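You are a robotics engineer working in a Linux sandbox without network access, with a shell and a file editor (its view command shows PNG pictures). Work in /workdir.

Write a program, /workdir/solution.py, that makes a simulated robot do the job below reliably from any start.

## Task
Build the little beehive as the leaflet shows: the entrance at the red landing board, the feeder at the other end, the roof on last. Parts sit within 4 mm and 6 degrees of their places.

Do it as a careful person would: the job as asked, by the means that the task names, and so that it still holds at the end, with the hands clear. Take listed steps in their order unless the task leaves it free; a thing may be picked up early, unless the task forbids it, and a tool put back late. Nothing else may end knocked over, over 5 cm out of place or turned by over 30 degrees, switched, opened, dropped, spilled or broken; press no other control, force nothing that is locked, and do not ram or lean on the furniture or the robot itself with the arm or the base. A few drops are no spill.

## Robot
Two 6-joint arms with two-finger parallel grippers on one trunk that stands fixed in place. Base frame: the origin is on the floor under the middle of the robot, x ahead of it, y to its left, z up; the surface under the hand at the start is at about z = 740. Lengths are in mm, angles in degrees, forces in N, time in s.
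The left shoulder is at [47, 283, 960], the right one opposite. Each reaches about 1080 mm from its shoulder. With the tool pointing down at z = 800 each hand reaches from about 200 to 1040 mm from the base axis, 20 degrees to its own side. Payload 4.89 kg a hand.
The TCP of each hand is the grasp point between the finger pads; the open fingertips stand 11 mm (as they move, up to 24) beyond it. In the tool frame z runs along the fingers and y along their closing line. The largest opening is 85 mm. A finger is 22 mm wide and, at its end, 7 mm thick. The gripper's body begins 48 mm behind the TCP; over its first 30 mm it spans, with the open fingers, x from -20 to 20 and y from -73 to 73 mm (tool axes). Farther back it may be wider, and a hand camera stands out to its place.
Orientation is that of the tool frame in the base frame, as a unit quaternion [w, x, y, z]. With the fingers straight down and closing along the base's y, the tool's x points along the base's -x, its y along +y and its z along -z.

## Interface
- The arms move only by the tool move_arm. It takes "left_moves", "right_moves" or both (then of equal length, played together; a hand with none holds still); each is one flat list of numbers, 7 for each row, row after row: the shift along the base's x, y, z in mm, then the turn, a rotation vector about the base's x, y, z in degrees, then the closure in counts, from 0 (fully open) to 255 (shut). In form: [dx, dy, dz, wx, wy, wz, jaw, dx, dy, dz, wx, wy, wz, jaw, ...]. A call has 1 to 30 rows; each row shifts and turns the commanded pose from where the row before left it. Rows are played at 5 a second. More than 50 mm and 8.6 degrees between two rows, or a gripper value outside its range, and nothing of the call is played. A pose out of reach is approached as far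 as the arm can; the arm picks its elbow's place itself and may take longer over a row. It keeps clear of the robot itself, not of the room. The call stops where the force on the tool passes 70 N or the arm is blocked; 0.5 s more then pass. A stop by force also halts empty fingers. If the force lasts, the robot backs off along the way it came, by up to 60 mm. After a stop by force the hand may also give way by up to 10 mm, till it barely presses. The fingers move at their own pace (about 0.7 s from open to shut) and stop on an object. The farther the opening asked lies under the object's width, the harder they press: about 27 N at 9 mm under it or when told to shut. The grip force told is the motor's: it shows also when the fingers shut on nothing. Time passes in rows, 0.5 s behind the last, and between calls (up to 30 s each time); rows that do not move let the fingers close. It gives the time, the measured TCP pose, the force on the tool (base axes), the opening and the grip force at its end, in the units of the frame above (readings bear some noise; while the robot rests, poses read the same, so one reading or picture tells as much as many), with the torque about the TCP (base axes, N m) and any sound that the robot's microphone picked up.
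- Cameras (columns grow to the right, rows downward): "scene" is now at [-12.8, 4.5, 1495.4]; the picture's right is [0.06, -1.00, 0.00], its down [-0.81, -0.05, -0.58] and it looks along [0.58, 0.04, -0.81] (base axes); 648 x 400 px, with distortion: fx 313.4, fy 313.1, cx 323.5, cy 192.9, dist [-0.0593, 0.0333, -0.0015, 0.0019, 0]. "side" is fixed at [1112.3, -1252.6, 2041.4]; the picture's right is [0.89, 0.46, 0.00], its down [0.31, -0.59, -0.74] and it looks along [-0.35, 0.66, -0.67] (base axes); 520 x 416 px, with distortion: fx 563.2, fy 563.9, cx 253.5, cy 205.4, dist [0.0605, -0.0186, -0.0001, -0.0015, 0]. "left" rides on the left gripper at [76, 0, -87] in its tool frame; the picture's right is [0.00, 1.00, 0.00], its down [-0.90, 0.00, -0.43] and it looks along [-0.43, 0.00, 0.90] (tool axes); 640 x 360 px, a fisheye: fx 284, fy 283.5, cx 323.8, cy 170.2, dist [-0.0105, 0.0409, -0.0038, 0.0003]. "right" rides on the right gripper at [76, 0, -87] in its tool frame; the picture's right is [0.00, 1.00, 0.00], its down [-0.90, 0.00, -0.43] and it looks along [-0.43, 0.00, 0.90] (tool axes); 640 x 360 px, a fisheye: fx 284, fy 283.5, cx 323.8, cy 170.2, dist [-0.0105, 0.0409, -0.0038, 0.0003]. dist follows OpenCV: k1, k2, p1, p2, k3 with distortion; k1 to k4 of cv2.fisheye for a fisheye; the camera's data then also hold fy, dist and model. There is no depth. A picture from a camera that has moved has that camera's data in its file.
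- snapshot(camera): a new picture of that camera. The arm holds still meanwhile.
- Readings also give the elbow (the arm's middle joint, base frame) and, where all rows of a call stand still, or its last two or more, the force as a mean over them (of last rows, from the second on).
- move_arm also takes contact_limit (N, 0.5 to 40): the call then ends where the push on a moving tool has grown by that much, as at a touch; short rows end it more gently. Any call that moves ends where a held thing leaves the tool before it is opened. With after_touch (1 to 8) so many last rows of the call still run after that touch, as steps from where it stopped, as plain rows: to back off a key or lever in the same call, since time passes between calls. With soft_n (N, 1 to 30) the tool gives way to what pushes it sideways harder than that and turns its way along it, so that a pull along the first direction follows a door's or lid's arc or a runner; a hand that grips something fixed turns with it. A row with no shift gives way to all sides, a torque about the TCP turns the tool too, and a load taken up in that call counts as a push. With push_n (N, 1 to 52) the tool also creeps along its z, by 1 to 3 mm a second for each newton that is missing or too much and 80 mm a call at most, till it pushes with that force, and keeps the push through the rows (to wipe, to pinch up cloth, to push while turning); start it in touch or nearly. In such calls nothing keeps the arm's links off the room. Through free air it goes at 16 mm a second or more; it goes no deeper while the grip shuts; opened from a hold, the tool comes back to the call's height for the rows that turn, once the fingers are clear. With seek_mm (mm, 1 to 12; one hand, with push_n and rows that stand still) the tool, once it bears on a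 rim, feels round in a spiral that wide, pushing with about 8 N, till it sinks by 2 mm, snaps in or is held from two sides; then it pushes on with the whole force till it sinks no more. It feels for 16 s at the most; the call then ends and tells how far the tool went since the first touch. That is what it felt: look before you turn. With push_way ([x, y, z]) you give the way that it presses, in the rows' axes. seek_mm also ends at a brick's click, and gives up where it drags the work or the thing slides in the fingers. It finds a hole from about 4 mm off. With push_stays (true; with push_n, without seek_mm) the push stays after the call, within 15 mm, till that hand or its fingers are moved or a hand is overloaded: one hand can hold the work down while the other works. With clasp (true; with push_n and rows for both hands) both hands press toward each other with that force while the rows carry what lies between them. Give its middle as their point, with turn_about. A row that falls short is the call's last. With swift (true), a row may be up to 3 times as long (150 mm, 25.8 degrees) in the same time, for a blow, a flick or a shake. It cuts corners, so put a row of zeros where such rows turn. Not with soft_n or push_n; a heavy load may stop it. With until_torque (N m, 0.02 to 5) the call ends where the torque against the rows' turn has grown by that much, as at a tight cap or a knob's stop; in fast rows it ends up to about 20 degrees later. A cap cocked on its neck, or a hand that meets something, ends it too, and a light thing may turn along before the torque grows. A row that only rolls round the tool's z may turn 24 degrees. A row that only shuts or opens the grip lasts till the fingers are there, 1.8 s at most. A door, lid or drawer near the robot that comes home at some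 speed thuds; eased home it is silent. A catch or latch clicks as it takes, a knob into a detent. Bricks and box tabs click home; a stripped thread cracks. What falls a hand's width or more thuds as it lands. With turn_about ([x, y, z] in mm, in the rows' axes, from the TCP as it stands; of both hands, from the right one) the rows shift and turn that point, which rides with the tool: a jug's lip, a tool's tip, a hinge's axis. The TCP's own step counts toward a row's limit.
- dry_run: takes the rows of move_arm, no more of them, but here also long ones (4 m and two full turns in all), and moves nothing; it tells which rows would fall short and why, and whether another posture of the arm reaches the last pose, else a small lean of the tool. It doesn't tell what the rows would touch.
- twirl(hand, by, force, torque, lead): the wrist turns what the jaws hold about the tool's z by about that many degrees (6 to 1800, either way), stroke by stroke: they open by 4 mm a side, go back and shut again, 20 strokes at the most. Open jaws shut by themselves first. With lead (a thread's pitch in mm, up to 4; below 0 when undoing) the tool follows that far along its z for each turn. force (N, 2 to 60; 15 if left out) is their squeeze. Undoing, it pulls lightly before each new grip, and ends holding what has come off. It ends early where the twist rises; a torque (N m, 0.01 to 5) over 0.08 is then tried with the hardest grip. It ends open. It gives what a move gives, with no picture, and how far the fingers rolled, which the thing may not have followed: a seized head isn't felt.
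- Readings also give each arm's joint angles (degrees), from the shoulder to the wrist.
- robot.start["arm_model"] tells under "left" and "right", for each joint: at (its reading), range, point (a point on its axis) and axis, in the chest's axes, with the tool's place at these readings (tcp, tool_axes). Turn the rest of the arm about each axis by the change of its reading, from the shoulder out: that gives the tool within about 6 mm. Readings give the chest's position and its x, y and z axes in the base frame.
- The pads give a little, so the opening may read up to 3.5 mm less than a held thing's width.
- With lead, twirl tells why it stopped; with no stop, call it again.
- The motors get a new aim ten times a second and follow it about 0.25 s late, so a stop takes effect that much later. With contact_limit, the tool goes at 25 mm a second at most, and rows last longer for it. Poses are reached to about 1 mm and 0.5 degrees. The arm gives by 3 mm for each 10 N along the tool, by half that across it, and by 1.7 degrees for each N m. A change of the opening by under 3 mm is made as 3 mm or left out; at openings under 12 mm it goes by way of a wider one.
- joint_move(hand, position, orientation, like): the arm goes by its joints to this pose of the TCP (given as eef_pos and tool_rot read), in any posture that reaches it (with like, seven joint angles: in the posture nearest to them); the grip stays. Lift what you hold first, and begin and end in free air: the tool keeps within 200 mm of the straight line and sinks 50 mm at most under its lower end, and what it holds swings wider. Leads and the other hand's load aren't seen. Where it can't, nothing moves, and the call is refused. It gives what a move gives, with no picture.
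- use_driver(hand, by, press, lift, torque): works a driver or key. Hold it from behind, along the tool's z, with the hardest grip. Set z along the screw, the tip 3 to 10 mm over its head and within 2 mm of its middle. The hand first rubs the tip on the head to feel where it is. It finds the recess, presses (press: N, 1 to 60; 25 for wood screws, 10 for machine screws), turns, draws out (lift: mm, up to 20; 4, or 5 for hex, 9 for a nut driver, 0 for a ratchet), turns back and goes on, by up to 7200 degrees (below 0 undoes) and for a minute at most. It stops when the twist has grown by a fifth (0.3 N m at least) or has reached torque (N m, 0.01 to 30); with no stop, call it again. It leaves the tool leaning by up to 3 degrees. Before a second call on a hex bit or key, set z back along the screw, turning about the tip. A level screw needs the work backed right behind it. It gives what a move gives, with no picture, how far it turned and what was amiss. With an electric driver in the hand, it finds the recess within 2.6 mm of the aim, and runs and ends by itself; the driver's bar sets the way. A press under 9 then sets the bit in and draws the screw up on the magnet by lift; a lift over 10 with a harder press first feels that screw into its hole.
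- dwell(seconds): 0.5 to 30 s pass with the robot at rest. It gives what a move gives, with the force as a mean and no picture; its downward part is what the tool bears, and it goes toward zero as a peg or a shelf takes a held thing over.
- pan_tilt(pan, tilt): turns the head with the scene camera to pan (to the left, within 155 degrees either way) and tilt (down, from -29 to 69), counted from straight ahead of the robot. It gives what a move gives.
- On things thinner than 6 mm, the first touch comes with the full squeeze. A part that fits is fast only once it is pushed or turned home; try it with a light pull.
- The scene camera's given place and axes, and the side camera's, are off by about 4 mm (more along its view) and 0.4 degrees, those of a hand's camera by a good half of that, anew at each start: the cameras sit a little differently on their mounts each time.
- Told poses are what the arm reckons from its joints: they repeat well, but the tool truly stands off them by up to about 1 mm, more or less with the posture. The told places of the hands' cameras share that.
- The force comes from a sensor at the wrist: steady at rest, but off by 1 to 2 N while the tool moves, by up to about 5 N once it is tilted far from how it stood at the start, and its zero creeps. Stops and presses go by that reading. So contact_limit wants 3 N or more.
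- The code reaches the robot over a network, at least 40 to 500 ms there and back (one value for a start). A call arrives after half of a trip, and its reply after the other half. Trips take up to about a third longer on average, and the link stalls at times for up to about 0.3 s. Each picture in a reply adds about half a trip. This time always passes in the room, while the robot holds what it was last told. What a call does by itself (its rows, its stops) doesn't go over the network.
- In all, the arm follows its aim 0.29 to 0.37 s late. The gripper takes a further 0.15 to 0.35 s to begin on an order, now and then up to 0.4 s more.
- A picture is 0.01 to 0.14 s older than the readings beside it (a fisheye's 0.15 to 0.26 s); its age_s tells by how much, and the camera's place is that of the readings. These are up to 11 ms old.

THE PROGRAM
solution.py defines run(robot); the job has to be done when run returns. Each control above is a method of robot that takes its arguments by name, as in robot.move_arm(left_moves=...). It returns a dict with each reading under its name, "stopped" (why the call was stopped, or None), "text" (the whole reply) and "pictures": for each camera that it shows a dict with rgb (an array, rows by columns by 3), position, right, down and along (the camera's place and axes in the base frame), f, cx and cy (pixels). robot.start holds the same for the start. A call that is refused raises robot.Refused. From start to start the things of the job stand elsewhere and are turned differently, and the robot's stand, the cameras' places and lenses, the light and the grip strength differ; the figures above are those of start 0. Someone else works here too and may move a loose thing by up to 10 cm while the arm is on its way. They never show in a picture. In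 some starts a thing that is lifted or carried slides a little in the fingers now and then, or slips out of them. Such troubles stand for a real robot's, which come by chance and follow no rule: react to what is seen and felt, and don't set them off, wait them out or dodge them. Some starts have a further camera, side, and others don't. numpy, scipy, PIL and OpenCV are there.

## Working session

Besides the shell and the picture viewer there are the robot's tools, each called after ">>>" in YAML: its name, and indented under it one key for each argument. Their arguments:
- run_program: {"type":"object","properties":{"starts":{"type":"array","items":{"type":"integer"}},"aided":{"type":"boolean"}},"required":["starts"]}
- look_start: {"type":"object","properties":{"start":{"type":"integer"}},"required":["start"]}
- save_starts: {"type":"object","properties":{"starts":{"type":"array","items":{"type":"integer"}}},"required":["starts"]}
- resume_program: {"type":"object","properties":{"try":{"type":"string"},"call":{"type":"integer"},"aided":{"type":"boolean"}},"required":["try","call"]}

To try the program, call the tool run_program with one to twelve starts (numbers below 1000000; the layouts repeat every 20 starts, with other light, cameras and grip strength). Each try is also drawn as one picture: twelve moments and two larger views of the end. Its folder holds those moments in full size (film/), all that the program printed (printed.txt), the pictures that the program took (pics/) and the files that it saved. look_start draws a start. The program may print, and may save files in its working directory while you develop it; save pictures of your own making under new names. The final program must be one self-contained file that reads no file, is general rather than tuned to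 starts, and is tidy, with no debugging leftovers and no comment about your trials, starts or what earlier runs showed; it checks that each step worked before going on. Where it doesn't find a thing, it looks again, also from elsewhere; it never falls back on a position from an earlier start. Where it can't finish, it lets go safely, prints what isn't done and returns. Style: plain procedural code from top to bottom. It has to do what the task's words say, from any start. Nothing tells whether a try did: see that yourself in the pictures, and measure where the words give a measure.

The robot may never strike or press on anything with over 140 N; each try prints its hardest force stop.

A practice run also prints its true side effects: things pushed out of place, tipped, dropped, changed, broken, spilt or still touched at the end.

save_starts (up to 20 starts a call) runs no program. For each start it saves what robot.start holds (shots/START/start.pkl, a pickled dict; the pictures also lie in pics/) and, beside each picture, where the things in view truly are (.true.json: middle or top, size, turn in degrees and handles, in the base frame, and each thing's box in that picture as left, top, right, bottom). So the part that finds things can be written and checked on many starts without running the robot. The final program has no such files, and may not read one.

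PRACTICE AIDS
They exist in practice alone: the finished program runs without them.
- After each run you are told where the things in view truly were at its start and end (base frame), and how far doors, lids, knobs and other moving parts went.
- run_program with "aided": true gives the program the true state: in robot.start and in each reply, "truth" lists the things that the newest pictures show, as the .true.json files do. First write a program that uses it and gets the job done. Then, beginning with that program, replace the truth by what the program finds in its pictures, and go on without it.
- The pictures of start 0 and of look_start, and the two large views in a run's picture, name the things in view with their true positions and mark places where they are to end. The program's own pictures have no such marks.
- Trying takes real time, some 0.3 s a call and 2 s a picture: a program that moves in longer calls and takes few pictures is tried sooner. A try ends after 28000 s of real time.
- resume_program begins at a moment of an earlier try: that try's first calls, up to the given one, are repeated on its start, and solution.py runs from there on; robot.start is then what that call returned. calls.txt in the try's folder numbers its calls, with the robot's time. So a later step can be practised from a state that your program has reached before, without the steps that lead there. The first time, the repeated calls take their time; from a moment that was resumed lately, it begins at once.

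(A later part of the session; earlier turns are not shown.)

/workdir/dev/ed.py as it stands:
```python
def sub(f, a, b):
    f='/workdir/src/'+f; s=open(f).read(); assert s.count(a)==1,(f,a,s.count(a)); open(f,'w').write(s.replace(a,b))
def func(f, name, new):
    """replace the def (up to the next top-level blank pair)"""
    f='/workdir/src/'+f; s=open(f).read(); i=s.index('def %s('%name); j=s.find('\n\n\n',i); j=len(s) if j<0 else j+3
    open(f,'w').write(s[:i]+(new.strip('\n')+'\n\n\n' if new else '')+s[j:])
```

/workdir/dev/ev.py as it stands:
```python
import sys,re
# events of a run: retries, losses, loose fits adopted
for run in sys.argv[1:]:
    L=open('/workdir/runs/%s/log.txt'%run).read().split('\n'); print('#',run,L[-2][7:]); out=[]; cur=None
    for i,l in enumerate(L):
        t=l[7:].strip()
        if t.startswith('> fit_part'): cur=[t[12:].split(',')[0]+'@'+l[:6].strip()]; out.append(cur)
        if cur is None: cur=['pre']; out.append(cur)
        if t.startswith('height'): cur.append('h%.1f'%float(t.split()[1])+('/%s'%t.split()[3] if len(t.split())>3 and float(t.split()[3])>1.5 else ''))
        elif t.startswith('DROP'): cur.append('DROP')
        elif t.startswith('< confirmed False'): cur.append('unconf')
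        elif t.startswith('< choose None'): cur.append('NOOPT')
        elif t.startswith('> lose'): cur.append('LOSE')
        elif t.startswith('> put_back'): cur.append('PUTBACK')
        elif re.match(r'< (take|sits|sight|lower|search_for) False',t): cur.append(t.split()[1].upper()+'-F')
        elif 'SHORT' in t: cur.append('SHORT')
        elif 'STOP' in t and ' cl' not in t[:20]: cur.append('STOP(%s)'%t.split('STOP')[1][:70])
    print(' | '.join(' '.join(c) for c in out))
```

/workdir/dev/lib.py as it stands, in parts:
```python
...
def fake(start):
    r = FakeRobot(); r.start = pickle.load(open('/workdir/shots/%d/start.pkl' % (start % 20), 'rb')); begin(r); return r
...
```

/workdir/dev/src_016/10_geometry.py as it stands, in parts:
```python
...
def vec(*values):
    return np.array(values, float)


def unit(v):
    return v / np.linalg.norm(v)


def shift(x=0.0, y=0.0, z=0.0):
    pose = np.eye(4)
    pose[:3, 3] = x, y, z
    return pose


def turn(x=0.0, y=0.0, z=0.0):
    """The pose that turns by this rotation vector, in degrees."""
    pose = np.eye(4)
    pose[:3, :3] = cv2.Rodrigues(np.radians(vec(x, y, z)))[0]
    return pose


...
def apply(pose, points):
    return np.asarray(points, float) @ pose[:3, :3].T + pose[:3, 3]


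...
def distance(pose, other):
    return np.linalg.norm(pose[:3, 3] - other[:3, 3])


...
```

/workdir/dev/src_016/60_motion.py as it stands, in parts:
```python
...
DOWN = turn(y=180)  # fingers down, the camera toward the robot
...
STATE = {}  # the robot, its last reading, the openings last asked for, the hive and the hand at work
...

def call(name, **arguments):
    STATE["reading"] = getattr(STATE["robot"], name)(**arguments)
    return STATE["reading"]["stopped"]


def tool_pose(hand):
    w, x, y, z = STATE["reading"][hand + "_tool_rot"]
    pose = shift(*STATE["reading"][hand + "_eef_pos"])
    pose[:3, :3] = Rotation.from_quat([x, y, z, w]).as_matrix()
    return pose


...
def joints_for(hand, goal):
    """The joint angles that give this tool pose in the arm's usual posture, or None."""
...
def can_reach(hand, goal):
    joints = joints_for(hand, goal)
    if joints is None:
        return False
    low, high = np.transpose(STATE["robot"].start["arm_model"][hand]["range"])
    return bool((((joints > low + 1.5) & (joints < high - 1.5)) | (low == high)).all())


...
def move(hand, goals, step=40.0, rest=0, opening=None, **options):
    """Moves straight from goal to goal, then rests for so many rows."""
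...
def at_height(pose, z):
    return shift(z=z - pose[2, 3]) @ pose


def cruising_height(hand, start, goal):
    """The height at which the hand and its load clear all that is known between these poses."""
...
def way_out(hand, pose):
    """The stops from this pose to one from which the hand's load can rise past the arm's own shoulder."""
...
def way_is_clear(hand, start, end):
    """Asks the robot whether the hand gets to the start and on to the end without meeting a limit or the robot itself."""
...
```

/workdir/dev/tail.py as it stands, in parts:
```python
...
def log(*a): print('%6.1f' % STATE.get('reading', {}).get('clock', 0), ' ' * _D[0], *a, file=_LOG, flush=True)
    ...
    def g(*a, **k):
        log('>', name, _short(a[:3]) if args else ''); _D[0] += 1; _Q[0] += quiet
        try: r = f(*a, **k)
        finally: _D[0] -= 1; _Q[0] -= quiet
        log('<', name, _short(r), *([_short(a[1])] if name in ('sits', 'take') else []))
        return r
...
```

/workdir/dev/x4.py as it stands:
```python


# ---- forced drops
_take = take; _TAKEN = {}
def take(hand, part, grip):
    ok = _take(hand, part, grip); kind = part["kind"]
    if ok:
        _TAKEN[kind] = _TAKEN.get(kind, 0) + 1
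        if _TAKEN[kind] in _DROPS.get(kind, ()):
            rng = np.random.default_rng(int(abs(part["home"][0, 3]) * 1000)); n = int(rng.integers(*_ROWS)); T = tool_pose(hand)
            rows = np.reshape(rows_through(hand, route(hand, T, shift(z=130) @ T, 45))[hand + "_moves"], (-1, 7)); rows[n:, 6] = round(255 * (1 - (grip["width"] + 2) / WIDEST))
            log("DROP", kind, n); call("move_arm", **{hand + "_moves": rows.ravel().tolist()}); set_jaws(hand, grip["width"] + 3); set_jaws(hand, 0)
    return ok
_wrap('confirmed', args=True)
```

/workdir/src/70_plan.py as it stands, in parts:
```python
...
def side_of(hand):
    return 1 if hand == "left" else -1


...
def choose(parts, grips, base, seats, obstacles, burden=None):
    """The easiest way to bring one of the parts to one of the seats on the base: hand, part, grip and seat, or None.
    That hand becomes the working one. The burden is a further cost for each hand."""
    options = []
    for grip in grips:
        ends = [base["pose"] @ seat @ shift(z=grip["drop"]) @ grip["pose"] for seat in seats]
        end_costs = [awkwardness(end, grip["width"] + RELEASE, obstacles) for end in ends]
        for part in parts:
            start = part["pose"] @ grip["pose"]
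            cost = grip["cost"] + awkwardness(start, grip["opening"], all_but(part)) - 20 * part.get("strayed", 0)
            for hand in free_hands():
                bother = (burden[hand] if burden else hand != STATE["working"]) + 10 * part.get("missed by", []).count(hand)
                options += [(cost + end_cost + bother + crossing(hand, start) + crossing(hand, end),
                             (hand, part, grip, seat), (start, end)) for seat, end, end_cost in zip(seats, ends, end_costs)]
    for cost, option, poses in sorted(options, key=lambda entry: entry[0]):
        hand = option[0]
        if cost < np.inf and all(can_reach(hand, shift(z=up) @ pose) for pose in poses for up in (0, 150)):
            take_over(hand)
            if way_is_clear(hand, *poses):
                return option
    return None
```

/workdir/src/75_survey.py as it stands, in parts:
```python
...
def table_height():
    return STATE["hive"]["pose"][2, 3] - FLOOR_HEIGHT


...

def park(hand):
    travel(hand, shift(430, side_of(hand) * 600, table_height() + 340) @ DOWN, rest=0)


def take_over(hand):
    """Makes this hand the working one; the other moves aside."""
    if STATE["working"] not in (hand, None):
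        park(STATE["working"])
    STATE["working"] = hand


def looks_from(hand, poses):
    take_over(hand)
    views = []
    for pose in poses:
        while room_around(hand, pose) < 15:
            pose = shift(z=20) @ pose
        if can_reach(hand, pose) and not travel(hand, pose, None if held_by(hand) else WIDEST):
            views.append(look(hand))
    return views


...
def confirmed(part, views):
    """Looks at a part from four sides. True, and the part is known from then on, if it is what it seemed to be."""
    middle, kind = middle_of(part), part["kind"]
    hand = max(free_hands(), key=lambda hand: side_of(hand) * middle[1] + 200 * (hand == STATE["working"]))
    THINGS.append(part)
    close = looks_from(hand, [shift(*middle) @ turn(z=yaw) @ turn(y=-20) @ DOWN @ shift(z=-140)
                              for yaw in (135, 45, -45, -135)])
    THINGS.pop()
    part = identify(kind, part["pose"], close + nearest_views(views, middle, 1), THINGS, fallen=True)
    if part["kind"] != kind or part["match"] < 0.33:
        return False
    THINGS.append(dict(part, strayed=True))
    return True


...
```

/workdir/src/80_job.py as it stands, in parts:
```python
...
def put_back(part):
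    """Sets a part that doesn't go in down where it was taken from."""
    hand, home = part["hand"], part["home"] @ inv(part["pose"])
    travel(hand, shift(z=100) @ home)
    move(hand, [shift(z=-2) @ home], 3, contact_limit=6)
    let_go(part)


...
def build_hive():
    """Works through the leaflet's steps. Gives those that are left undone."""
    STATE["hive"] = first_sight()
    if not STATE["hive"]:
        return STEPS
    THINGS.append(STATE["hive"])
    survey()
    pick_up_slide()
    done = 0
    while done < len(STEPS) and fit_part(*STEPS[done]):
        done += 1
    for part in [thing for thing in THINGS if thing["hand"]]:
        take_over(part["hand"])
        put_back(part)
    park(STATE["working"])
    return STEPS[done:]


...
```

```bash
cd /workdir; python dev/ev.py 019_start{0,1,3,4,6,7,10,13} | cut -c1-900
```

```text
# 019_start0  END real 1543 cpu 245
pre NOOPT NOOPT | post@122.5 DROP LOWER-F LOSE SHORT unconf unconf unconf unconf unconf unconf unconf unconf SEARCH_FOR-F NOOPT LOSE SHORT SHORT SHORT SHORT SHORT SHORT SHORT SHORT h5.8 h-0.2 | post@556.4 DROP LOWER-F LOSE unconf unconf h5.5 h-0.2 | post@786.6 DROP LOWER-F LOSE h6.7 h-0.7 | post@928.3 unconf unconf unconf unconf unconf unconf SEARCH_FOR-F PUTBACK
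# 019_start1  END real 1869 cpu 375
pre NOOPT NOOPT | post@125.2 DROP LOWER-F LOSE h5.7 h-0.6 | post@258.4 DROP LOWER-F LOSE unconf unconf unconf h5.7 h0.3 | post@503.7 DROP LOWER-F LOSE h5.8 h-0.3 | post@652.5 NOOPT LOSE NOOPT LOSE unconf unconf unconf unconf NOOPT LOSE unconf unconf unconf unconf NOOPT LOSE unconf NOOPT LOSE NOOPT LOSE unconf unconf unconf unconf SHORT PUTBACK
# 019_start3  END real 1399 cpu 260
pre NOOPT NOOPT NOOPT | post@81.9 DROP LOWER-F LOSE h6.2 h-1.8 | post@242.8 DROP LOWER-F LOSE unconf unconf h5.5 h-0.6 | post@488.1 DROP LOWER-F LOSE h5.7 h-0.6 | post@658.9 NOOPT LOSE NOOPT LOSE NOOPT LOSE NOOPT LOSE NOOPT LOSE NOOPT LOSE
# 019_start4  END real 1158 cpu 192
pre NOOPT NOOPT NOOPT | post@88.5 DROP LOWER-F LOSE unconf unconf h7.0 h-0.3 | post@368.4 DROP LOWER-F LOSE SHORT unconf unconf unconf SHORT SHORT SHORT SHORT SHORT unconf unconf unconf unconf SHORT SHORT SHORT SHORT SHORT unconf unconf SEARCH_FOR-F h6.7 h0.1 | post@830.9 NOOPT LOSE SHORT SHORT SHORT SHORT SHORT SHORT SHORT SHORT SHORT SHORT SHORT SHORT SHORT unconf SHORT SHORT SHORT SHORT unconf SHORT SHORT SHORT SHORT unconf SHORT SHORT SHORT SHORT SHORT NOOPT LOSE SHORT SHORT SHORT SHORT SHORT SHORT SHORT SHORT SHORT SHORT SHORT SHORT SHORT SHORT SHORT SHORT SHORT SHORT SHORT SHORT SHORT SHORT SEARCH_FOR-F SHORT SHORT SHORT SHORT SHORT SHORT SHORT SHORT SHORT SHORT SHORT SHORT SHORT SHORT SHORT SHORT SHORT SHORT SHORT SEARCH_FOR-F SHORT
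# 019_start6  END real 1498 cpu 312
pre NOOPT NOOPT NOOPT | post@89.7 DROP LOWER-F LOSE h6.0 h0.2 | post@250.2 DROP LOWER-F LOSE unconf unconf SHORT SHORT SHORT SHORT SHORT STOP( row 6 (right hand): the force on the tool passed its limit at 92 N (t) SHORT unconf SHORT unconf SHORT SHORT SHORT SHORT SHORT STOP( row 5 (right hand): the force on the tool passed its limit at 95 N (t) SHORT h6.6 h-0.6 | post@523.0 DROP LOWER-F LOSE h5.6 h-0.6 | post@683.9 NOOPT LOSE unconf unconf unconf unconf SHORT SHORT unconf unconf unconf unconf unconf unconf SEARCH_FOR-F unconf unconf SHORT unconf unconf unconf unconf unconf unconf SEARCH_FOR-F
# 019_start7  END real 1484 cpu 310
pre NOOPT NOOPT NOOPT | post@83.9 DROP LOWER-F LOSE unconf unconf unconf unconf unconf SHORT unconf unconf unconf unconf unconf unconf SEARCH_FOR-F h13.8 h13.5 h13.7 h6.1 h-0.5 | post@611.9 DROP LOWER-F LOSE unconf unconf unconf unconf h5.5 h0.5 | post@894.8 DROP LOWER-F LOSE h5.9 h-0.1 | post@1044.4 unconf SHORT unconf unconf unconf unconf unconf unconf unconf SEARCH_FOR-F
# 019_start10  END real 1288 cpu 318
pre NOOPT NOOPT NOOPT | post@81.9 DROP LOWER-F LOSE unconf unconf h6.5 h-0.1 | post@323.4 DROP LOWER-F LOSE h4.9 h-0.2 | post@451.1 NOOPT LOSE NOOPT LOSE unconf unconf unconf unconf unconf unconf unconf unconf unconf SEARCH_FOR-F NOOPT LOSE NOOPT LOSE NOOPT LOSE NOOPT LOSE
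# 019_start13  END real 1318 cpu 279
pre NOOPT NOOPT NOOPT | post@88.5 DROP LOWER-F LOSE unconf unconf unconf unconf unconf unconf SHORT unconf unconf unconf SHORT unconf SHORT unconf SEARCH_FOR-F h5.4 h-0.3 | post@657.4 DROP LOWER-F LOSE h13.5 h5.4 h-0.6 | post@836.0 NOOPT LOSE NOOPT LOSE NOOPT LOSE NOOPT LOSE NOOPT LOSE NOOPT LOSE
```

```bash
cd /workdir; n=$(grep -n "passed its limit" runs/019_start6/log.txt | head -1 | cut -d: -f1); sed -n "$((n-28)),$((n+22))p" runs/019_start6/log.txt | grep -v " fit " | cut -c1-330
```

```text
 324.7      > confirmed (post[555.8, 146.7, 787.4, 93.8, -6.8, -0.0]m0.31, (view, view, view))
 332.7       . 118 r 30  [589.5, 62.2, 915.3] err [-0.5, 0.7, -0.2] [-0.1, -0.1, -0.0] F [0.6, 0.3, -0.9] [-0.02, 0.1, -0.04] w 85.3 0.0 
 334.0       . 119 r 2  [589.9, 61.8, 915.1] err [-0.1, 0.3, -0.4] [0.2, 0.4, -0.0] F [0.5, 0.5, -0.9] [-0.06, 0.09, -0.01] w 85.3 0.0 
 334.0       LOOK 42 right 
 339.2       . 121 r 19  [521.6, 61.9, 915.9] err [-0.7, 0.4, 0.4] [-0.1, 0.2, -0.2] F [0.9, -0.8, -0.1] [0.13, 0.11, 0.04] w 84.8 0.0 
 339.2       LOOK 43 right 
 344.4       . 123 r 19  [522.3, 128.2, 915.8] err [0.0, -1.0, 0.3] [0.1, -0.1, 0.1] F [-0.2, -0.4, -0.2] [0.04, -0.05, 0.01] w 85.3 0.0 
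 344.4       LOOK 44 right 
 349.6       . 125 r 19  [590.9, 130.0, 915.0] err [0.9, 0.8, -0.5] [0.2, 0.0, 0.1] F [-0.1, -0.5, -0.7] [0.02, 0.01, -0.02] w 85.3 0.0 
 349.6       LOOK 45 right 
 349.6      < confirmed False
 352.7      . 127 r 30  [590.3, 129.1, 1043.8] err [214.6, 459.2, -29.6] [-23.3, -9.4, -133.2] F [0.2, -0.1, -0.7] [-0.03, 0.05, -0.04] w 84.8 0.0 SHORT out of reach, approached as far as the arm can: row 5 (row 5: joint 3 at its end (1 is at the shoulder); short by 17.0 mm and 0.0 degrees) right joints allow a turn about the to
 353.9      . 128 r 25  [588.7, 128.3, 1048.2] err [33.0, 458.4, -25.2] [-23.3, -9.4, -133.2] F [-0.2, -0.3, -0.7] [0.0, 0.02, -0.03] w 85.3 0.0 SHORT out of reach, approached as far as the arm can: row 1 (row 1: joint 3 at its end (1 is at the shoulder); short by 25.0 mm and 0.0 degrees) right joints allow a turn about the tool
 355.0      . 129 r 25  [587.5, 126.9, 1055.8] err [31.8, 217.0, -17.6] [-22.9, -9.2, -133.3] F [-0.5, 0.3, -0.4] [-0.11, -0.04, -0.02] w 85.3 0.0 SHORT out of reach, approached as far as the arm can: row 1 (row 1: joint 3 at its end (1 is at the shoulder); short by 18.0 mm and 0.0 degrees) right joints allow a turn about the to
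 356.1      . 130 r 25  [586.5, 125.1, 1063.6] err [210.8, 215.2, -9.8] [-22.5, -8.5, -133.3] F [-0.3, 0.0, -0.7] [-0.08, -0.03, 0.01] w 85.3 0.0 SHORT out of reach, approached as far as the arm can: row 1 (row 1: joint 3 at its end (1 is at the shoulder); short by 10.0 mm and 0.0 degrees) right joints allow a turn about the too
 356.1      > park (right)
 357.3       . 131 r 22  [585.2, 123.8, 1070.2] err [155.2, 723.8, -9.2] [-22.0, -8.8, -133.4] F [0.1, -0.1, -0.5] [-0.04, 0.04, -0.04] w 84.8 0.0 SHORT out of reach, approached as far as the arm can: row 1 (row 1: joint 3 at its end (1 is at the shoulder); short by 9.0 mm and 0.0 degrees) right joints allow a turn about the too
 357.3      < park None
 360.6      . 132 l 12  [375.5, 349.7, 1072.9] err [-0.2, -0.2, -0.5] [0.1, 0.1, 0.1] F [0.0, -0.2, 0.6] [0.03, 0.01, -0.01] w 85.3 0.0 
 360.6      LOOK 46 left 
 364.2      . 134 l 11  [555.8, 349.9, 1073.5] err [0.1, 0.0, 0.1] [0.1, 0.1, 0.1] F [-0.7, 0.1, -0.4] [-0.03, -0.1, -0.02] w 85.3 0.0 
 364.2      LOOK 47 left 
 366.6      . 136 l 12  [562.3, 253.8, 1077.4] err [6.6, 143.9, 4.0] [-5.0, 0.5, 2.4] F [2.4, 6.9, 1.1] [-0.37, 0.12, 0.13] w 84.0 0.0 STOP row 6 (right hand): the force on the tool passed its limit at 92 N (the readings are from after the stop) (hand on the other arm); the commanded pose is now the measured one
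 370.0      . 137 l 12  [376.3, 109.1, 1074.1] err [0.6, -0.8, 0.7] [1.8, -0.1, -0.7] F [-0.5, 0.1, 0.2] [-0.02, -0.07, -0.01] w 85.3 0.0 
 370.0      LOOK 48 left 
 370.0      > find 
 370.0      < find (post[310.4, 41.1, 761.4, -1.5, 4.6, 3.0]m0.38, post[319.6, 99.4, 759.5, -1.0, -0.5, 0.8]m0.33, post[680.4, 10.7, 780.1, 82.8, -71.9, -177.0]m0.32, post[311.2, -213.6, 776.7, 83.0, -2.2, 100.1]m0.32)
 370.0      > confirmed (post[310.4, 41.1, 761.4, -1.5, 4.6, 3.0]m0.38, (view, view, view, view, view, view))
 401.1       . 139 l 17  [327.9, 58.8, 1074.0] err [47.3, 50.0, 129.7] [-0.9, 13.1, -21.3] F [-0.8, 0.5, -0.2] [-0.04, -0.11, -0.02] w 85.3 0.0 SHORT out of reach, approached as far as the arm can: row 5 (row 5: the arm would meet the other arm; short by 10.0 mm and 4.0 degrees) right_eef_pos: [598.4, 117.3, 1075.9] right_tool_r
 406.1       . 140 l 20  [281.4, 76.8, 944.4] err [0.8, 0.3, 0.1] [0.0, -0.2, -0.2] F [0.2, 1.1, 0.2] [-0.07, -0.01, -0.06] w 85.3 0.0 
 406.1       LOOK 49 left 
 411.2       . 142 l 19  [348.1, 76.5, 943.6] err [-0.2, 0.0, -0.7] [0.3, 0.1, 0.1] F [-1.0, -0.5, 1.1] [0.08, -0.15, -0.01] w 85.3 0.0 
 411.2       LOOK 50 left 
 411.2      < confirmed False
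 411.2      > confirmed (post[319.6, 99.4, 759.5, -1.0, -0.5, 0.8]m0.33, (view, view, view, view, view, view))
 419.2       . 144 l 30  [350.8, 68.4, 944.3] err [-1.1, -0.3, 0.7] [0.3, -0.2, -0.2] F [-0.5, -1.5, 0.2] [0.16, -0.04, -0.07] w 85.3 0.0 
 422.7       . 145 l 13  [353.4, 65.5, 942.2] err [0.4, -1.0, -0.3] [-0.5, -0.1, 0.1] F [-0.4, -1.3, 0.4] [0.14, -0.04, -0.04] w 85.3 0.0 
 422.7       LOOK 51 left 
 426.0       . 147 l 19  [322.7, 66.3, 942.6] err [37.4, -0.2, 0.1] [-3.8, 1.6, 49.7] F [-0.2, -0.9, 0.4] [0.11, -0.02, 0.0] w 85.3 0.0 SHORT out of reach, approached as far as the arm can: row 9 (row 9: the arm would meet the other arm; short by 5.0 mm and 7.0 degrees) right_eef_pos: [598.4, 117.4, 1076.0] right_tool_rot: [0.04
 432.2       . 148 l 26  [285.2, 135.6, 942.0] err [-0.1, 1.4, -0.5] [0.2, 0.1, 0.1] F [-0.1, 0.2, 0.2] [0.06, -0.05, -0.03] w 85.3 0.0 
 432.2       LOOK 52 left 
```

```bash
cd /workdir; n=$(grep -n "SHORT" runs/019_start4/log.txt | sed -n 12p | cut -d: -f1); sed -n "$((n-12)),$((n+10))p" runs/019_start4/log.txt | grep -v " fit " | cut -c1-380
```

```text
 830.9     best floor  1 d [-0.4, -0.2, 0.0, -0.0, 0.0, 0.0] sup 0.72
 830.9     best floor  1 d [-0.5, -0.2, 0.0, -0.0, 0.0, 0.0] sup 0.72
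 830.9     best post  1 d [-0.1, 0.4, -0.2, 0.0, -0.0, -0.1] sup 0.52
 830.9     best post  9 d [-0.0, -0.4, 0.8, 0.0, 0.0, -0.0] sup 0.48
 830.9    < sits True post[701.8, 128.1, 763.8, 0.0, -0.0, -0.2]m0.47
 830.9   < deliver True
 830.9  < fit_part True
 830.9  > fit_part (post, [-118.0, -67.0, 0.0, 0.0, 0.0, 180.0])
 830.9   > choose 
 830.9   < choose None
 830.9   > lose (post[465.6, 188.2, 754.0, -87.2, -89.4, -93.9]m0.50)
 830.9    > search_for (post, [465.6, 188.2, 754.0, -87.2, -89.4, -93.9])
 835.4     . 279 r 16  [545.7, 181.2, 1060.1] err [21.1, -7.0, 0.2] [0.3, 0.2, 2.4] F [0.3, 0.0, 0.8] [0.01, 0.05, -0.03] w 85.1 0.0 SHORT out of reach, approached as far as the arm can: row 12 (row 12: the arm would meet the other arm; short by 9.0 mm and 1.0 degrees) right joints allow a turn about the tool's z of: [0.0, -140.0] chest 
 836.5     . 280 r 16  [545.8, 181.2, 1059.8] err [21.2, -7.0, -0.1] [0.4, 0.1, 72.3] F [0.2, 0.0, 0.8] [0.01, 0.02, -0.04] w 85.1 0.0 SHORT out of reach, approached as far as the arm can: row 1 (row 1: the arm would meet the other arm; short by 1.0 mm and 3.0 degrees) right joints allow a turn about the tool's z of: [0.0, -140.0] chest po
 837.9     . 281 r 25  [545.8, 181.1, 1059.8] err [21.2, -7.1, -0.1] [0.5, -0.1, 141.8] F [0.0, -0.3, 0.0] [0.05, -0.01, -0.03] w 85.1 0.0 SHORT out of reach, approached as far as the arm can: row 2 (row 2: the arm would meet the other arm; short by 0.0 mm and 3.0 degrees) right joints allow a turn about the tool's z of: [0.0, -140.0] chest po
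 837.9     > find 
 837.9     < find ()
 839.3     . 282 r 18  [545.8, 181.2, 1059.8] err [21.2, 511.0, -14.1] [0.4, 0.1, 71.9] F [0.2, -0.5, 0.0] [0.08, 0.01, -0.04] w 85.1 0.0 SHORT out of reach, approached as far as the arm can: row 1 (row 1: the arm would meet the other arm; short by 14.0 mm and 0.0 degrees) right joints allow a turn about the tool's z of: [0.0, -140.0] chest p
 840.4     . 283 r 18  [545.8, 181.1, 1059.8] err [-158.8, 510.9, -14.1] [0.4, 0.1, 71.9] F [0.1, -0.3, 0.2] [0.05, 0.01, -0.03] w 85.1 0.0 SHORT out of reach, approached as far as the arm can: row 1 (row 1: the arm would meet the other arm; short by 14.0 mm and 0.0 degrees) right joints allow a turn about the tool's z of: [0.0, -140.0] chest p
 841.6     . 284 r 16  [545.8, 181.1, 1059.8] err [-158.8, 270.9, -14.1] [0.4, 0.1, 71.9] F [0.4, -0.1, 0.2] [0.02, 0.05, -0.03] w 85.1 0.0 SHORT out of reach, approached as far as the arm can: row 1 (row 1: the arm would meet the other arm; short by 14.0 mm and 0.0 degrees) right joints allow a turn about the tool's z of: [0.0, -140.0] chest p
 842.8     . 285 r 16  [545.8, 181.1, 1059.8] err [21.2, 270.9, -14.1] [0.4, 0.1, 71.9] F [0.2, -0.5, 0.4] [0.07, 0.03, -0.03] w 85.1 0.0 SHORT out of reach, approached as far as the arm can: row 1 (row 1: the arm would meet the other arm; short by 14.0 mm and 0.0 degrees) right joints allow a turn about the tool's z of: [0.0, -140.0] chest p
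 842.8     > park (right)
 844.0      . 286 r 21  [545.8, 181.1, 1059.8] err [115.8, 781.1, -20.1] [0.4, 0.1, 71.9] F [0.3, -0.1, 0.1] [0.03, 0.03, -0.03] w 85.1 0.0 SHORT out of reach, approached as far as the arm can: row 1 (row 1: the arm would meet the other arm; short by 20.0 mm and 0.0 degrees) right joints allow a turn about the tool's z of: [0.0, -140.0] chest p
```

```bash
cd /workdir; n=$(grep -n "SHORT" runs/019_start4/log.txt | sed -n 1p | cut -d: -f1); sed -n "$((n-6)),$((n+42))p" runs/019_start4/log.txt | grep -v " fit \|LOOK" | cut -c1-290 | sed 's/out of reach, approached as far as the arm can//; s/ F \[.*\] w / w /' | head -34; python - <<'EOF'
exec(open('/workdir/dev/lib.py').read())
r=fake(6); m=r.start['arm_model']['right']; print(m)
for z in (915,1000,1043,1073):
    T=shift(590,129,z)@turn(z=-135)@turn(y=-20)@DOWN; print(z,joints_for('right',T))
EOF
```

```text
 414.1      . 147 l 16  [701.8, 128.4, 1060.2] err [-0.1, 0.3, 0.1] [-0.1, -0.1, -0.0] w 85.1 0.0 
 414.1      > find 
 414.1      < find (post[707.1, 36.7, 778.2, 80.4, 6.9, -179.8]m0.38, post[503.3, 37.7, 783.9, 137.4, -75.5, 138.5]m0.31, post[820.9, 274.2, 782.5, 152.1, -82.5, -46.4]m0.28)
 414.1      > confirmed (post[707.1, 36.7, 778.2, 80.4, 6.9, -179.8]m0.38, (view, view, view))
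 433.7       . 149 l 30  [731.6, 67.8, 1060.7] err [-8.2, 14.2, 142.4] [2.8, -4.8, 29.5] w 85.1 0.0 SHORT : row 19 (row 19: joint 6 at its end (1 is at the shoulder); short by 3.0 mm and 6.0 degrees) right_
 440.7       . 150 l 30  [681.4, 56.0, 1060.4] err [0.1, 0.2, -0.3] [-0.2, -0.4, 0.2] w 85.1 0.0 
 444.5       . 151 l 15  [671.9, 53.7, 918.1] err [-0.1, 0.1, -0.2] [0.1, 0.3, -0.2] w 85.1 0.0 
 449.6       . 153 l 19  [672.0, 121.6, 918.5] err [-0.0, 0.3, 0.2] [0.3, -0.1, 0.1] w 85.1 0.0 
 454.6       . 155 l 19  [740.4, 121.7, 918.2] err [0.6, 0.4, -0.1] [0.3, 0.1, 0.1] w 85.1 0.0 
 454.6      < confirmed False
 454.6      > confirmed (post[503.3, 37.7, 783.9, 137.4, -75.5, 138.5]m0.31, (view, view, view))
 462.7       . 157 l 30  [578.2, 68.4, 917.8] err [-0.6, -0.8, -0.4] [0.2, 0.0, -0.1] w 85.1 0.0 
 466.1       . 158 l 13  [532.5, 53.9, 906.5] err [-0.3, -0.4, 0.5] [-0.1, 0.1, 0.0] w 85.1 0.0 
 471.3       . 160 l 19  [465.7, 54.5, 906.0] err [0.6, 0.2, 0.0] [-0.0, -0.1, -0.1] w 85.1 0.0 
 476.3       . 162 l 19  [465.7, 122.2, 905.7] err [0.6, 0.2, -0.3] [-0.0, 0.2, 0.1] w 85.1 0.0 
 481.4       . 164 l 19  [532.6, 122.7, 906.3] err [-0.2, 0.7, 0.3] [-0.1, 0.0, 0.0] w 85.1 0.0 
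 481.4      < confirmed False
 481.4      > confirmed (post[820.9, 274.2, 782.5, 152.1, -82.5, -46.4]m0.28, (view, view, view))
 489.5       . 166 l 30  [801.5, 189.2, 908.0] err [0.8, -1.9, -0.1] [0.0, -0.2, -0.1] w 85.1 0.0 
 490.8       . 167 l 2  [800.7, 191.0, 908.1] err [-0.0, -0.1, 0.0] [0.1, 0.2, -0.1] w 85.1 0.0 
 495.7       . 169 l 18  [800.5, 259.9, 908.2] err [-0.2, 1.1, 0.1] [-0.2, 0.1, 0.3] w 85.1 0.0 
 501.5       . 171 l 22  [868.6, 257.9, 987.5] err [0.2, -0.9, -0.6] [0.1, -0.2, -0.3] w 85.1 0.0 
{'at': [-2.99, 1.92, 0.0, 111.26, 113.12, 89.97, -2.89], 'range': [[-170.0, 170.0], [-95.0, 112.0], [0.0, 0.0], [2.0, 164.0], [-66.0, 273.0], [-170.0, 170.0], [-175.0, 175.0]], 'point': [[60.0, -420.0, 0.0], [67.2, -282.2, 0.0], [67.2, -282.2, 0.0], [74.6, -413.8, 424.8], [434.4, -432.5, 270.5], [441.1, -305.7, 270.5], [540.8, -310.8, 170.4]], 'axis': [[0.0, 0.0, 1.0], [0.0521, 0.9986, 0.0], [0.0, 0.0, 0.0], [0.0521, 0.9986, 0.0], [-0.0521, -0.9986, 0.0], [-0.9986, 0.0521, 0.0009], [-0.0009, 0.0007, -1.0]], 'slides': [False, False, False, False, False, False, False], 'tcp': [540.7, -310.7, 28.4], 'tool_axes': [[-1.0, 0.0016, 0.0009], [0.0016, 1.0, 0.0007], [-0.0009, 0.0007, -1.0]]}
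915 [ 36.79  55.42   0.    38.21  73.82  92.8  172.29]
1000 [ 36.79  56.65   0.    23.4   60.24  92.8  172.29]
1043 [ 36.79  64.65   0.     0.88  45.73  92.8  172.29]
1073 None
```

```bash
cd /workdir; n=$(grep -n "SHORT" runs/019_start4/log.txt | sed -n 2p | cut -d: -f1); sed -n "$((n-6)),$((n+12))p" runs/019_start4/log.txt | grep -v " fit \|LOOK" | cut -c1-220 | sed 's/out of reach, approached as far as the arm can//; s/ F \[.*\] w / w /' | head -24; grep -n -A1 "> park" runs/019_start4/log.txt | grep "^[0-9]*-" | cut -c1-130 | sed -n 5,14p
```

```text
 501.5      < confirmed False
 503.6      . 173 l 28  [867.7, 258.0, 996.5] err [342.8, -91.9, -77.6] [-23.0, -9.8, -133.7] w 85.1 0.0 SHORT : row 1 (row 1: joint 3 a
 504.7      . 174 l 28  [866.0, 258.1, 1002.3] err [161.1, -91.8, -71.8] [-22.9, -10.0, -133.6] w 85.1 0.0 SHORT : row 1 (row 1: joint 3
 505.8      . 175 l 28  [864.8, 259.2, 1008.3] err [159.9, 149.3, -65.8] [-22.7, -10.1, -133.7] w 85.1 0.0 SHORT : row 1 (row 1: joint 3
 507.1      . 176 l 28  [862.8, 259.1, 1018.6] err [337.9, 149.2, -55.5] [-22.2, -10.3, -133.8] w 85.1 0.0 SHORT : row 2 (row 2: joint 3
 507.1      > park (left)
 508.4       . 177 l 25  [860.5, 259.2, 1029.0] err [430.5, -340.8, -51.1] [-21.7, -10.5, -133.4] w 85.1 0.0 SHORT : row 2 (row 2: join
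 508.4      < park None
 512.0      . 178 r 13  [525.0, -329.9, 1074.0] err [0.1, 0.2, -0.1] [-0.1, 0.1, -0.2] w 85.1 0.0 
 515.2      . 180 r 10  [705.4, -329.8, 1074.1] err [0.5, 0.3, -0.0] [-0.1, 0.0, -0.2] w 85.1 0.0 
 519.0      . 182 r 12  [704.6, -90.3, 1074.1] err [-0.3, -0.2, -0.0] [0.2, -0.2, 0.2] w 85.1 0.0 
37-  52.3    . 23 r 23  [428.4, -599.7, 1079.8] err [-1.6, 0.3, -0.3] [0.1, 0.0, -0.1] F [0.0, -0.3, 0.6] [0.04, 0.01, 0.0] w 85.1
--
146- 185.3        . 67 l 27  [429.4, 600.4, 1079.7] err [-0.6, 0.4, -0.3] [0.2, -0.1, -0.1] F [0.7, 0.7, 0.6] [-0.09, 0.1, -0.01] 
--
164- 215.1       . 76 r 27  [431.2, -600.5, 1079.7] err [1.2, -0.5, -0.3] [-0.2, 0.1, 0.0] F [0.1, -0.3, 0.2] [0.04, 0.03, -0.01] 
--
175- 233.2       . 85 l 15  [429.3, 600.2, 1080.8] err [-0.7, 0.2, 0.8] [-0.3, 0.2, -0.1] F [0.3, 0.0, 0.2] [0.0, 0.03, -0.01] w 8
--
189- 281.1        . 94 r 15  [428.8, -599.3, 1080.2] err [-1.2, 0.7, 0.2] [0.3, -0.2, -0.1] F [0.0, -0.3, 0.5] [0.05, 0.01, -0.03]
--
```

```bash
cd /workdir; for s in 0 1 3 4 6 7 10 13; do echo "# $s"; grep -h "< confirmed True" -B400 runs/019_start$s/log.txt >/dev/null; python - <<EOF
import re
L=open('runs/019_start$s/log.txt').read().split('\n'); last=None; out=[]
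for l in L:
    if '> confirmed' in l: last=re.search(r'post\[(.*?)\]m(\S+),',l)
    if '< confirmed True' in l: p=eval(last[1]); out.append('C(%d,%d,%d r%d p%d m%s)'%(*p[:5],last[2]))
    if '> take' in l and 'post' in l:
        m=re.search(r'post\[(.*?)\].*grip\[(.*?)\]',l); p=eval(m[1]); g=eval(m[2])
        if abs(p[3])>3 or abs(p[4])>3: out.append('TAKE(r%d p%d | g r%d p%d)'%(p[3],p[4],g[3],g[4]))
    if '< take False' in l: out.append('takeF')
    if '< deliver True' in l: out.append('OK')
print(' '.join(out))
EOF
done
```

```text
# 0
C(371,130,757 r0 p0 m0.51) OK C(371,71,757 r0 p0 m0.53) OK C(371,-43,758 r0 p0 m0.50) OK
# 1
C(758,52,764 r80 p-20 m0.44) OK C(369,22,757 r0 p0 m0.59) OK C(370,-93,758 r0 p0 m0.63) OK C(873,-30,749 r21 p-72 m0.39) C(380,-6,744 r78 p2 m0.37) C(379,-138,751 r93 p0 m0.42) C(537,-350,750 r89 p-73 m0.38) C(787,-39,758 r-87 p0 m0.48) C(758,-40,751 r92 p-66 m0.51)
# 3
C(342,7,776 r-98 p-88 m0.72) TAKE(r94 p-89 | g r180 p-45) OK C(279,-37,771 r85 p4 m0.52) OK TAKE(r85 p3 | g r-180 p-60) C(278,-48,772 r77 p70 m0.63) OK C(279,-47,774 r71 p78 m0.63) C(278,-48,771 r53 p82 m0.71) C(279,-49,773 r43 p84 m0.63) C(279,-49,771 r42 p84 m0.69) C(279,-49,772 r41 p84 m0.60) C(278,-49,769 r42 p83 m0.69)
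# 4
C(465,188,754 r-82 p-88 m0.57) OK OK C(670,154,797 r-127 p-75 m0.30)
# 6
C(349,42,777 r-89 p0 m0.56) TAKE(r-82 p9 | g r-180 p30) OK C(680,10,780 r82 p-71 m0.32) OK C(320,130,758 r0 p0 m0.58) OK
# 7
OK C(320,-28,757 r0 p0 m0.56) OK C(320,31,758 r0 p0 m0.57) OK
# 10
C(483,193,754 r-90 p1 m0.67) OK C(857,151,774 r101 p-73 m0.35) OK C(483,193,754 r-89 p1 m0.63) C(483,195,755 r90 p82 m0.66) C(483,193,754 r-89 p1 m0.65) C(484,193,754 r-89 p1 m0.65) C(483,193,754 r-89 p2 m0.65)
# 13
OK C(329,141,753 r105 p-88 m0.60) OK C(329,142,756 r91 p0 m0.67) C(329,142,754 r90 p0 m0.68) C(330,142,760 r-106 p-82 m0.71) C(329,141,754 r90 p0 m0.68) C(330,142,761 r-110 p-82 m0.67) C(330,142,759 r-103 p-82 m0.71)
```

```bash
cd /workdir; python - <<'EOF'
exec(open('dev/ed.py').read())
func('60_motion.py','call','''
def call(name, **arguments):
    """Uses a control of the robot. Gives the reason if it was stopped or refused."""
    try:
        STATE["reading"] = getattr(STATE["robot"], name)(**arguments)
    except STATE["robot"].Refused as refusal:
        return str(refusal) or "refused"
    return STATE["reading"]["stopped"]
''')
func('60_motion.py','travel','''
def within_reach(hand, pose):
    """The pose, drawn toward the shoulder if the arm doesn't reach that far."""
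    shoulder = apply(STATE["chest"], STATE["robot"].start["arm_model"][hand]["point"][0])
    inward = unit((shoulder - pose[:3, 3]) * vec(1, 1, 0))
    drawn = [shift(*(inward * way)) @ pose for way in range(0, 200, 20)]
    return next((nearer for nearer in drawn if can_reach(hand, nearer)), pose)


def travel(hand, goal, opening=None, rest=3):
    """Goes up, across and down to the goal, clear of all that is known."""
    first, last = way_out(hand, tool_pose(hand)), way_out(hand, goal)[::-1]
    height = cruising_height(hand, first[-1], last[0])
    across = [within_reach(hand, at_height(pose, height)) for pose in (first[-1], last[0])]
    return move(hand, first + across + last, 45, rest, opening)
''')
func('75_survey.py','park','''
def park(hand):
    """Moves the hand aside, by its joints if the straight way fails. True if it got there."""
    goal = shift(430, side_of(hand) * 600, table_height() + 340) @ DOWN
    if travel(hand, goal, rest=0):
        call("joint_move", hand=hand, position=goal[:3, 3].tolist(), orientation=[0, 0, 1, 0],
             like=list(STATE["robot"].start["arm_model"][hand]["at"]))
    return distance(tool_pose(hand), goal) < 50
''')
func('75_survey.py','take_over','''
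def take_over(hand):
    """Makes this hand the working one. False if the other can't move aside."""
    if STATE["working"] in (hand, None) or park(STATE["working"]):
        STATE["working"] = hand
    return STATE["working"] == hand
''')
sub('75_survey.py','''    take_over(hand)
    views = []
    for pose in poses:
''','''    views = []
    for pose in poses if take_over(hand) else []:
''')
sub('70_plan.py','''            take_over(hand)
            if way_is_clear(hand, *poses):
''','''            if take_over(hand) and way_is_clear(hand, *poses):
''')
sub('80_job.py','''    take_over(hand)
    for _ in range(2):
''','''    if not take_over(hand):
        return False
    for _ in range(2):
''')
sub('80_job.py','''        take_over(part["hand"])
        put_back(part)
''','''        if take_over(part["hand"]):
            put_back(part)
''')
sub('75_survey.py','''middle[1] + 200 * (hand''','''middle[1] + 100 * (hand''')
sub('75_survey.py','''part["match"] < 0.33''','''part["match"] < 0.38''')
EOF
grep -n "Refused" dev/*.py | head -3
cat > dev/x4b.py <<'EOF'
_DROPS = {"side wall": (1, 3), "feeder": (1,), "frame": (1, 4), "crown board": (1,), "roof": (1,)}; _ROWS = (1, 4)
EOF
dev/build.sh dev/tail.py dev/x4.py dev/x4b.py
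```

```text
1563 solution.py
```

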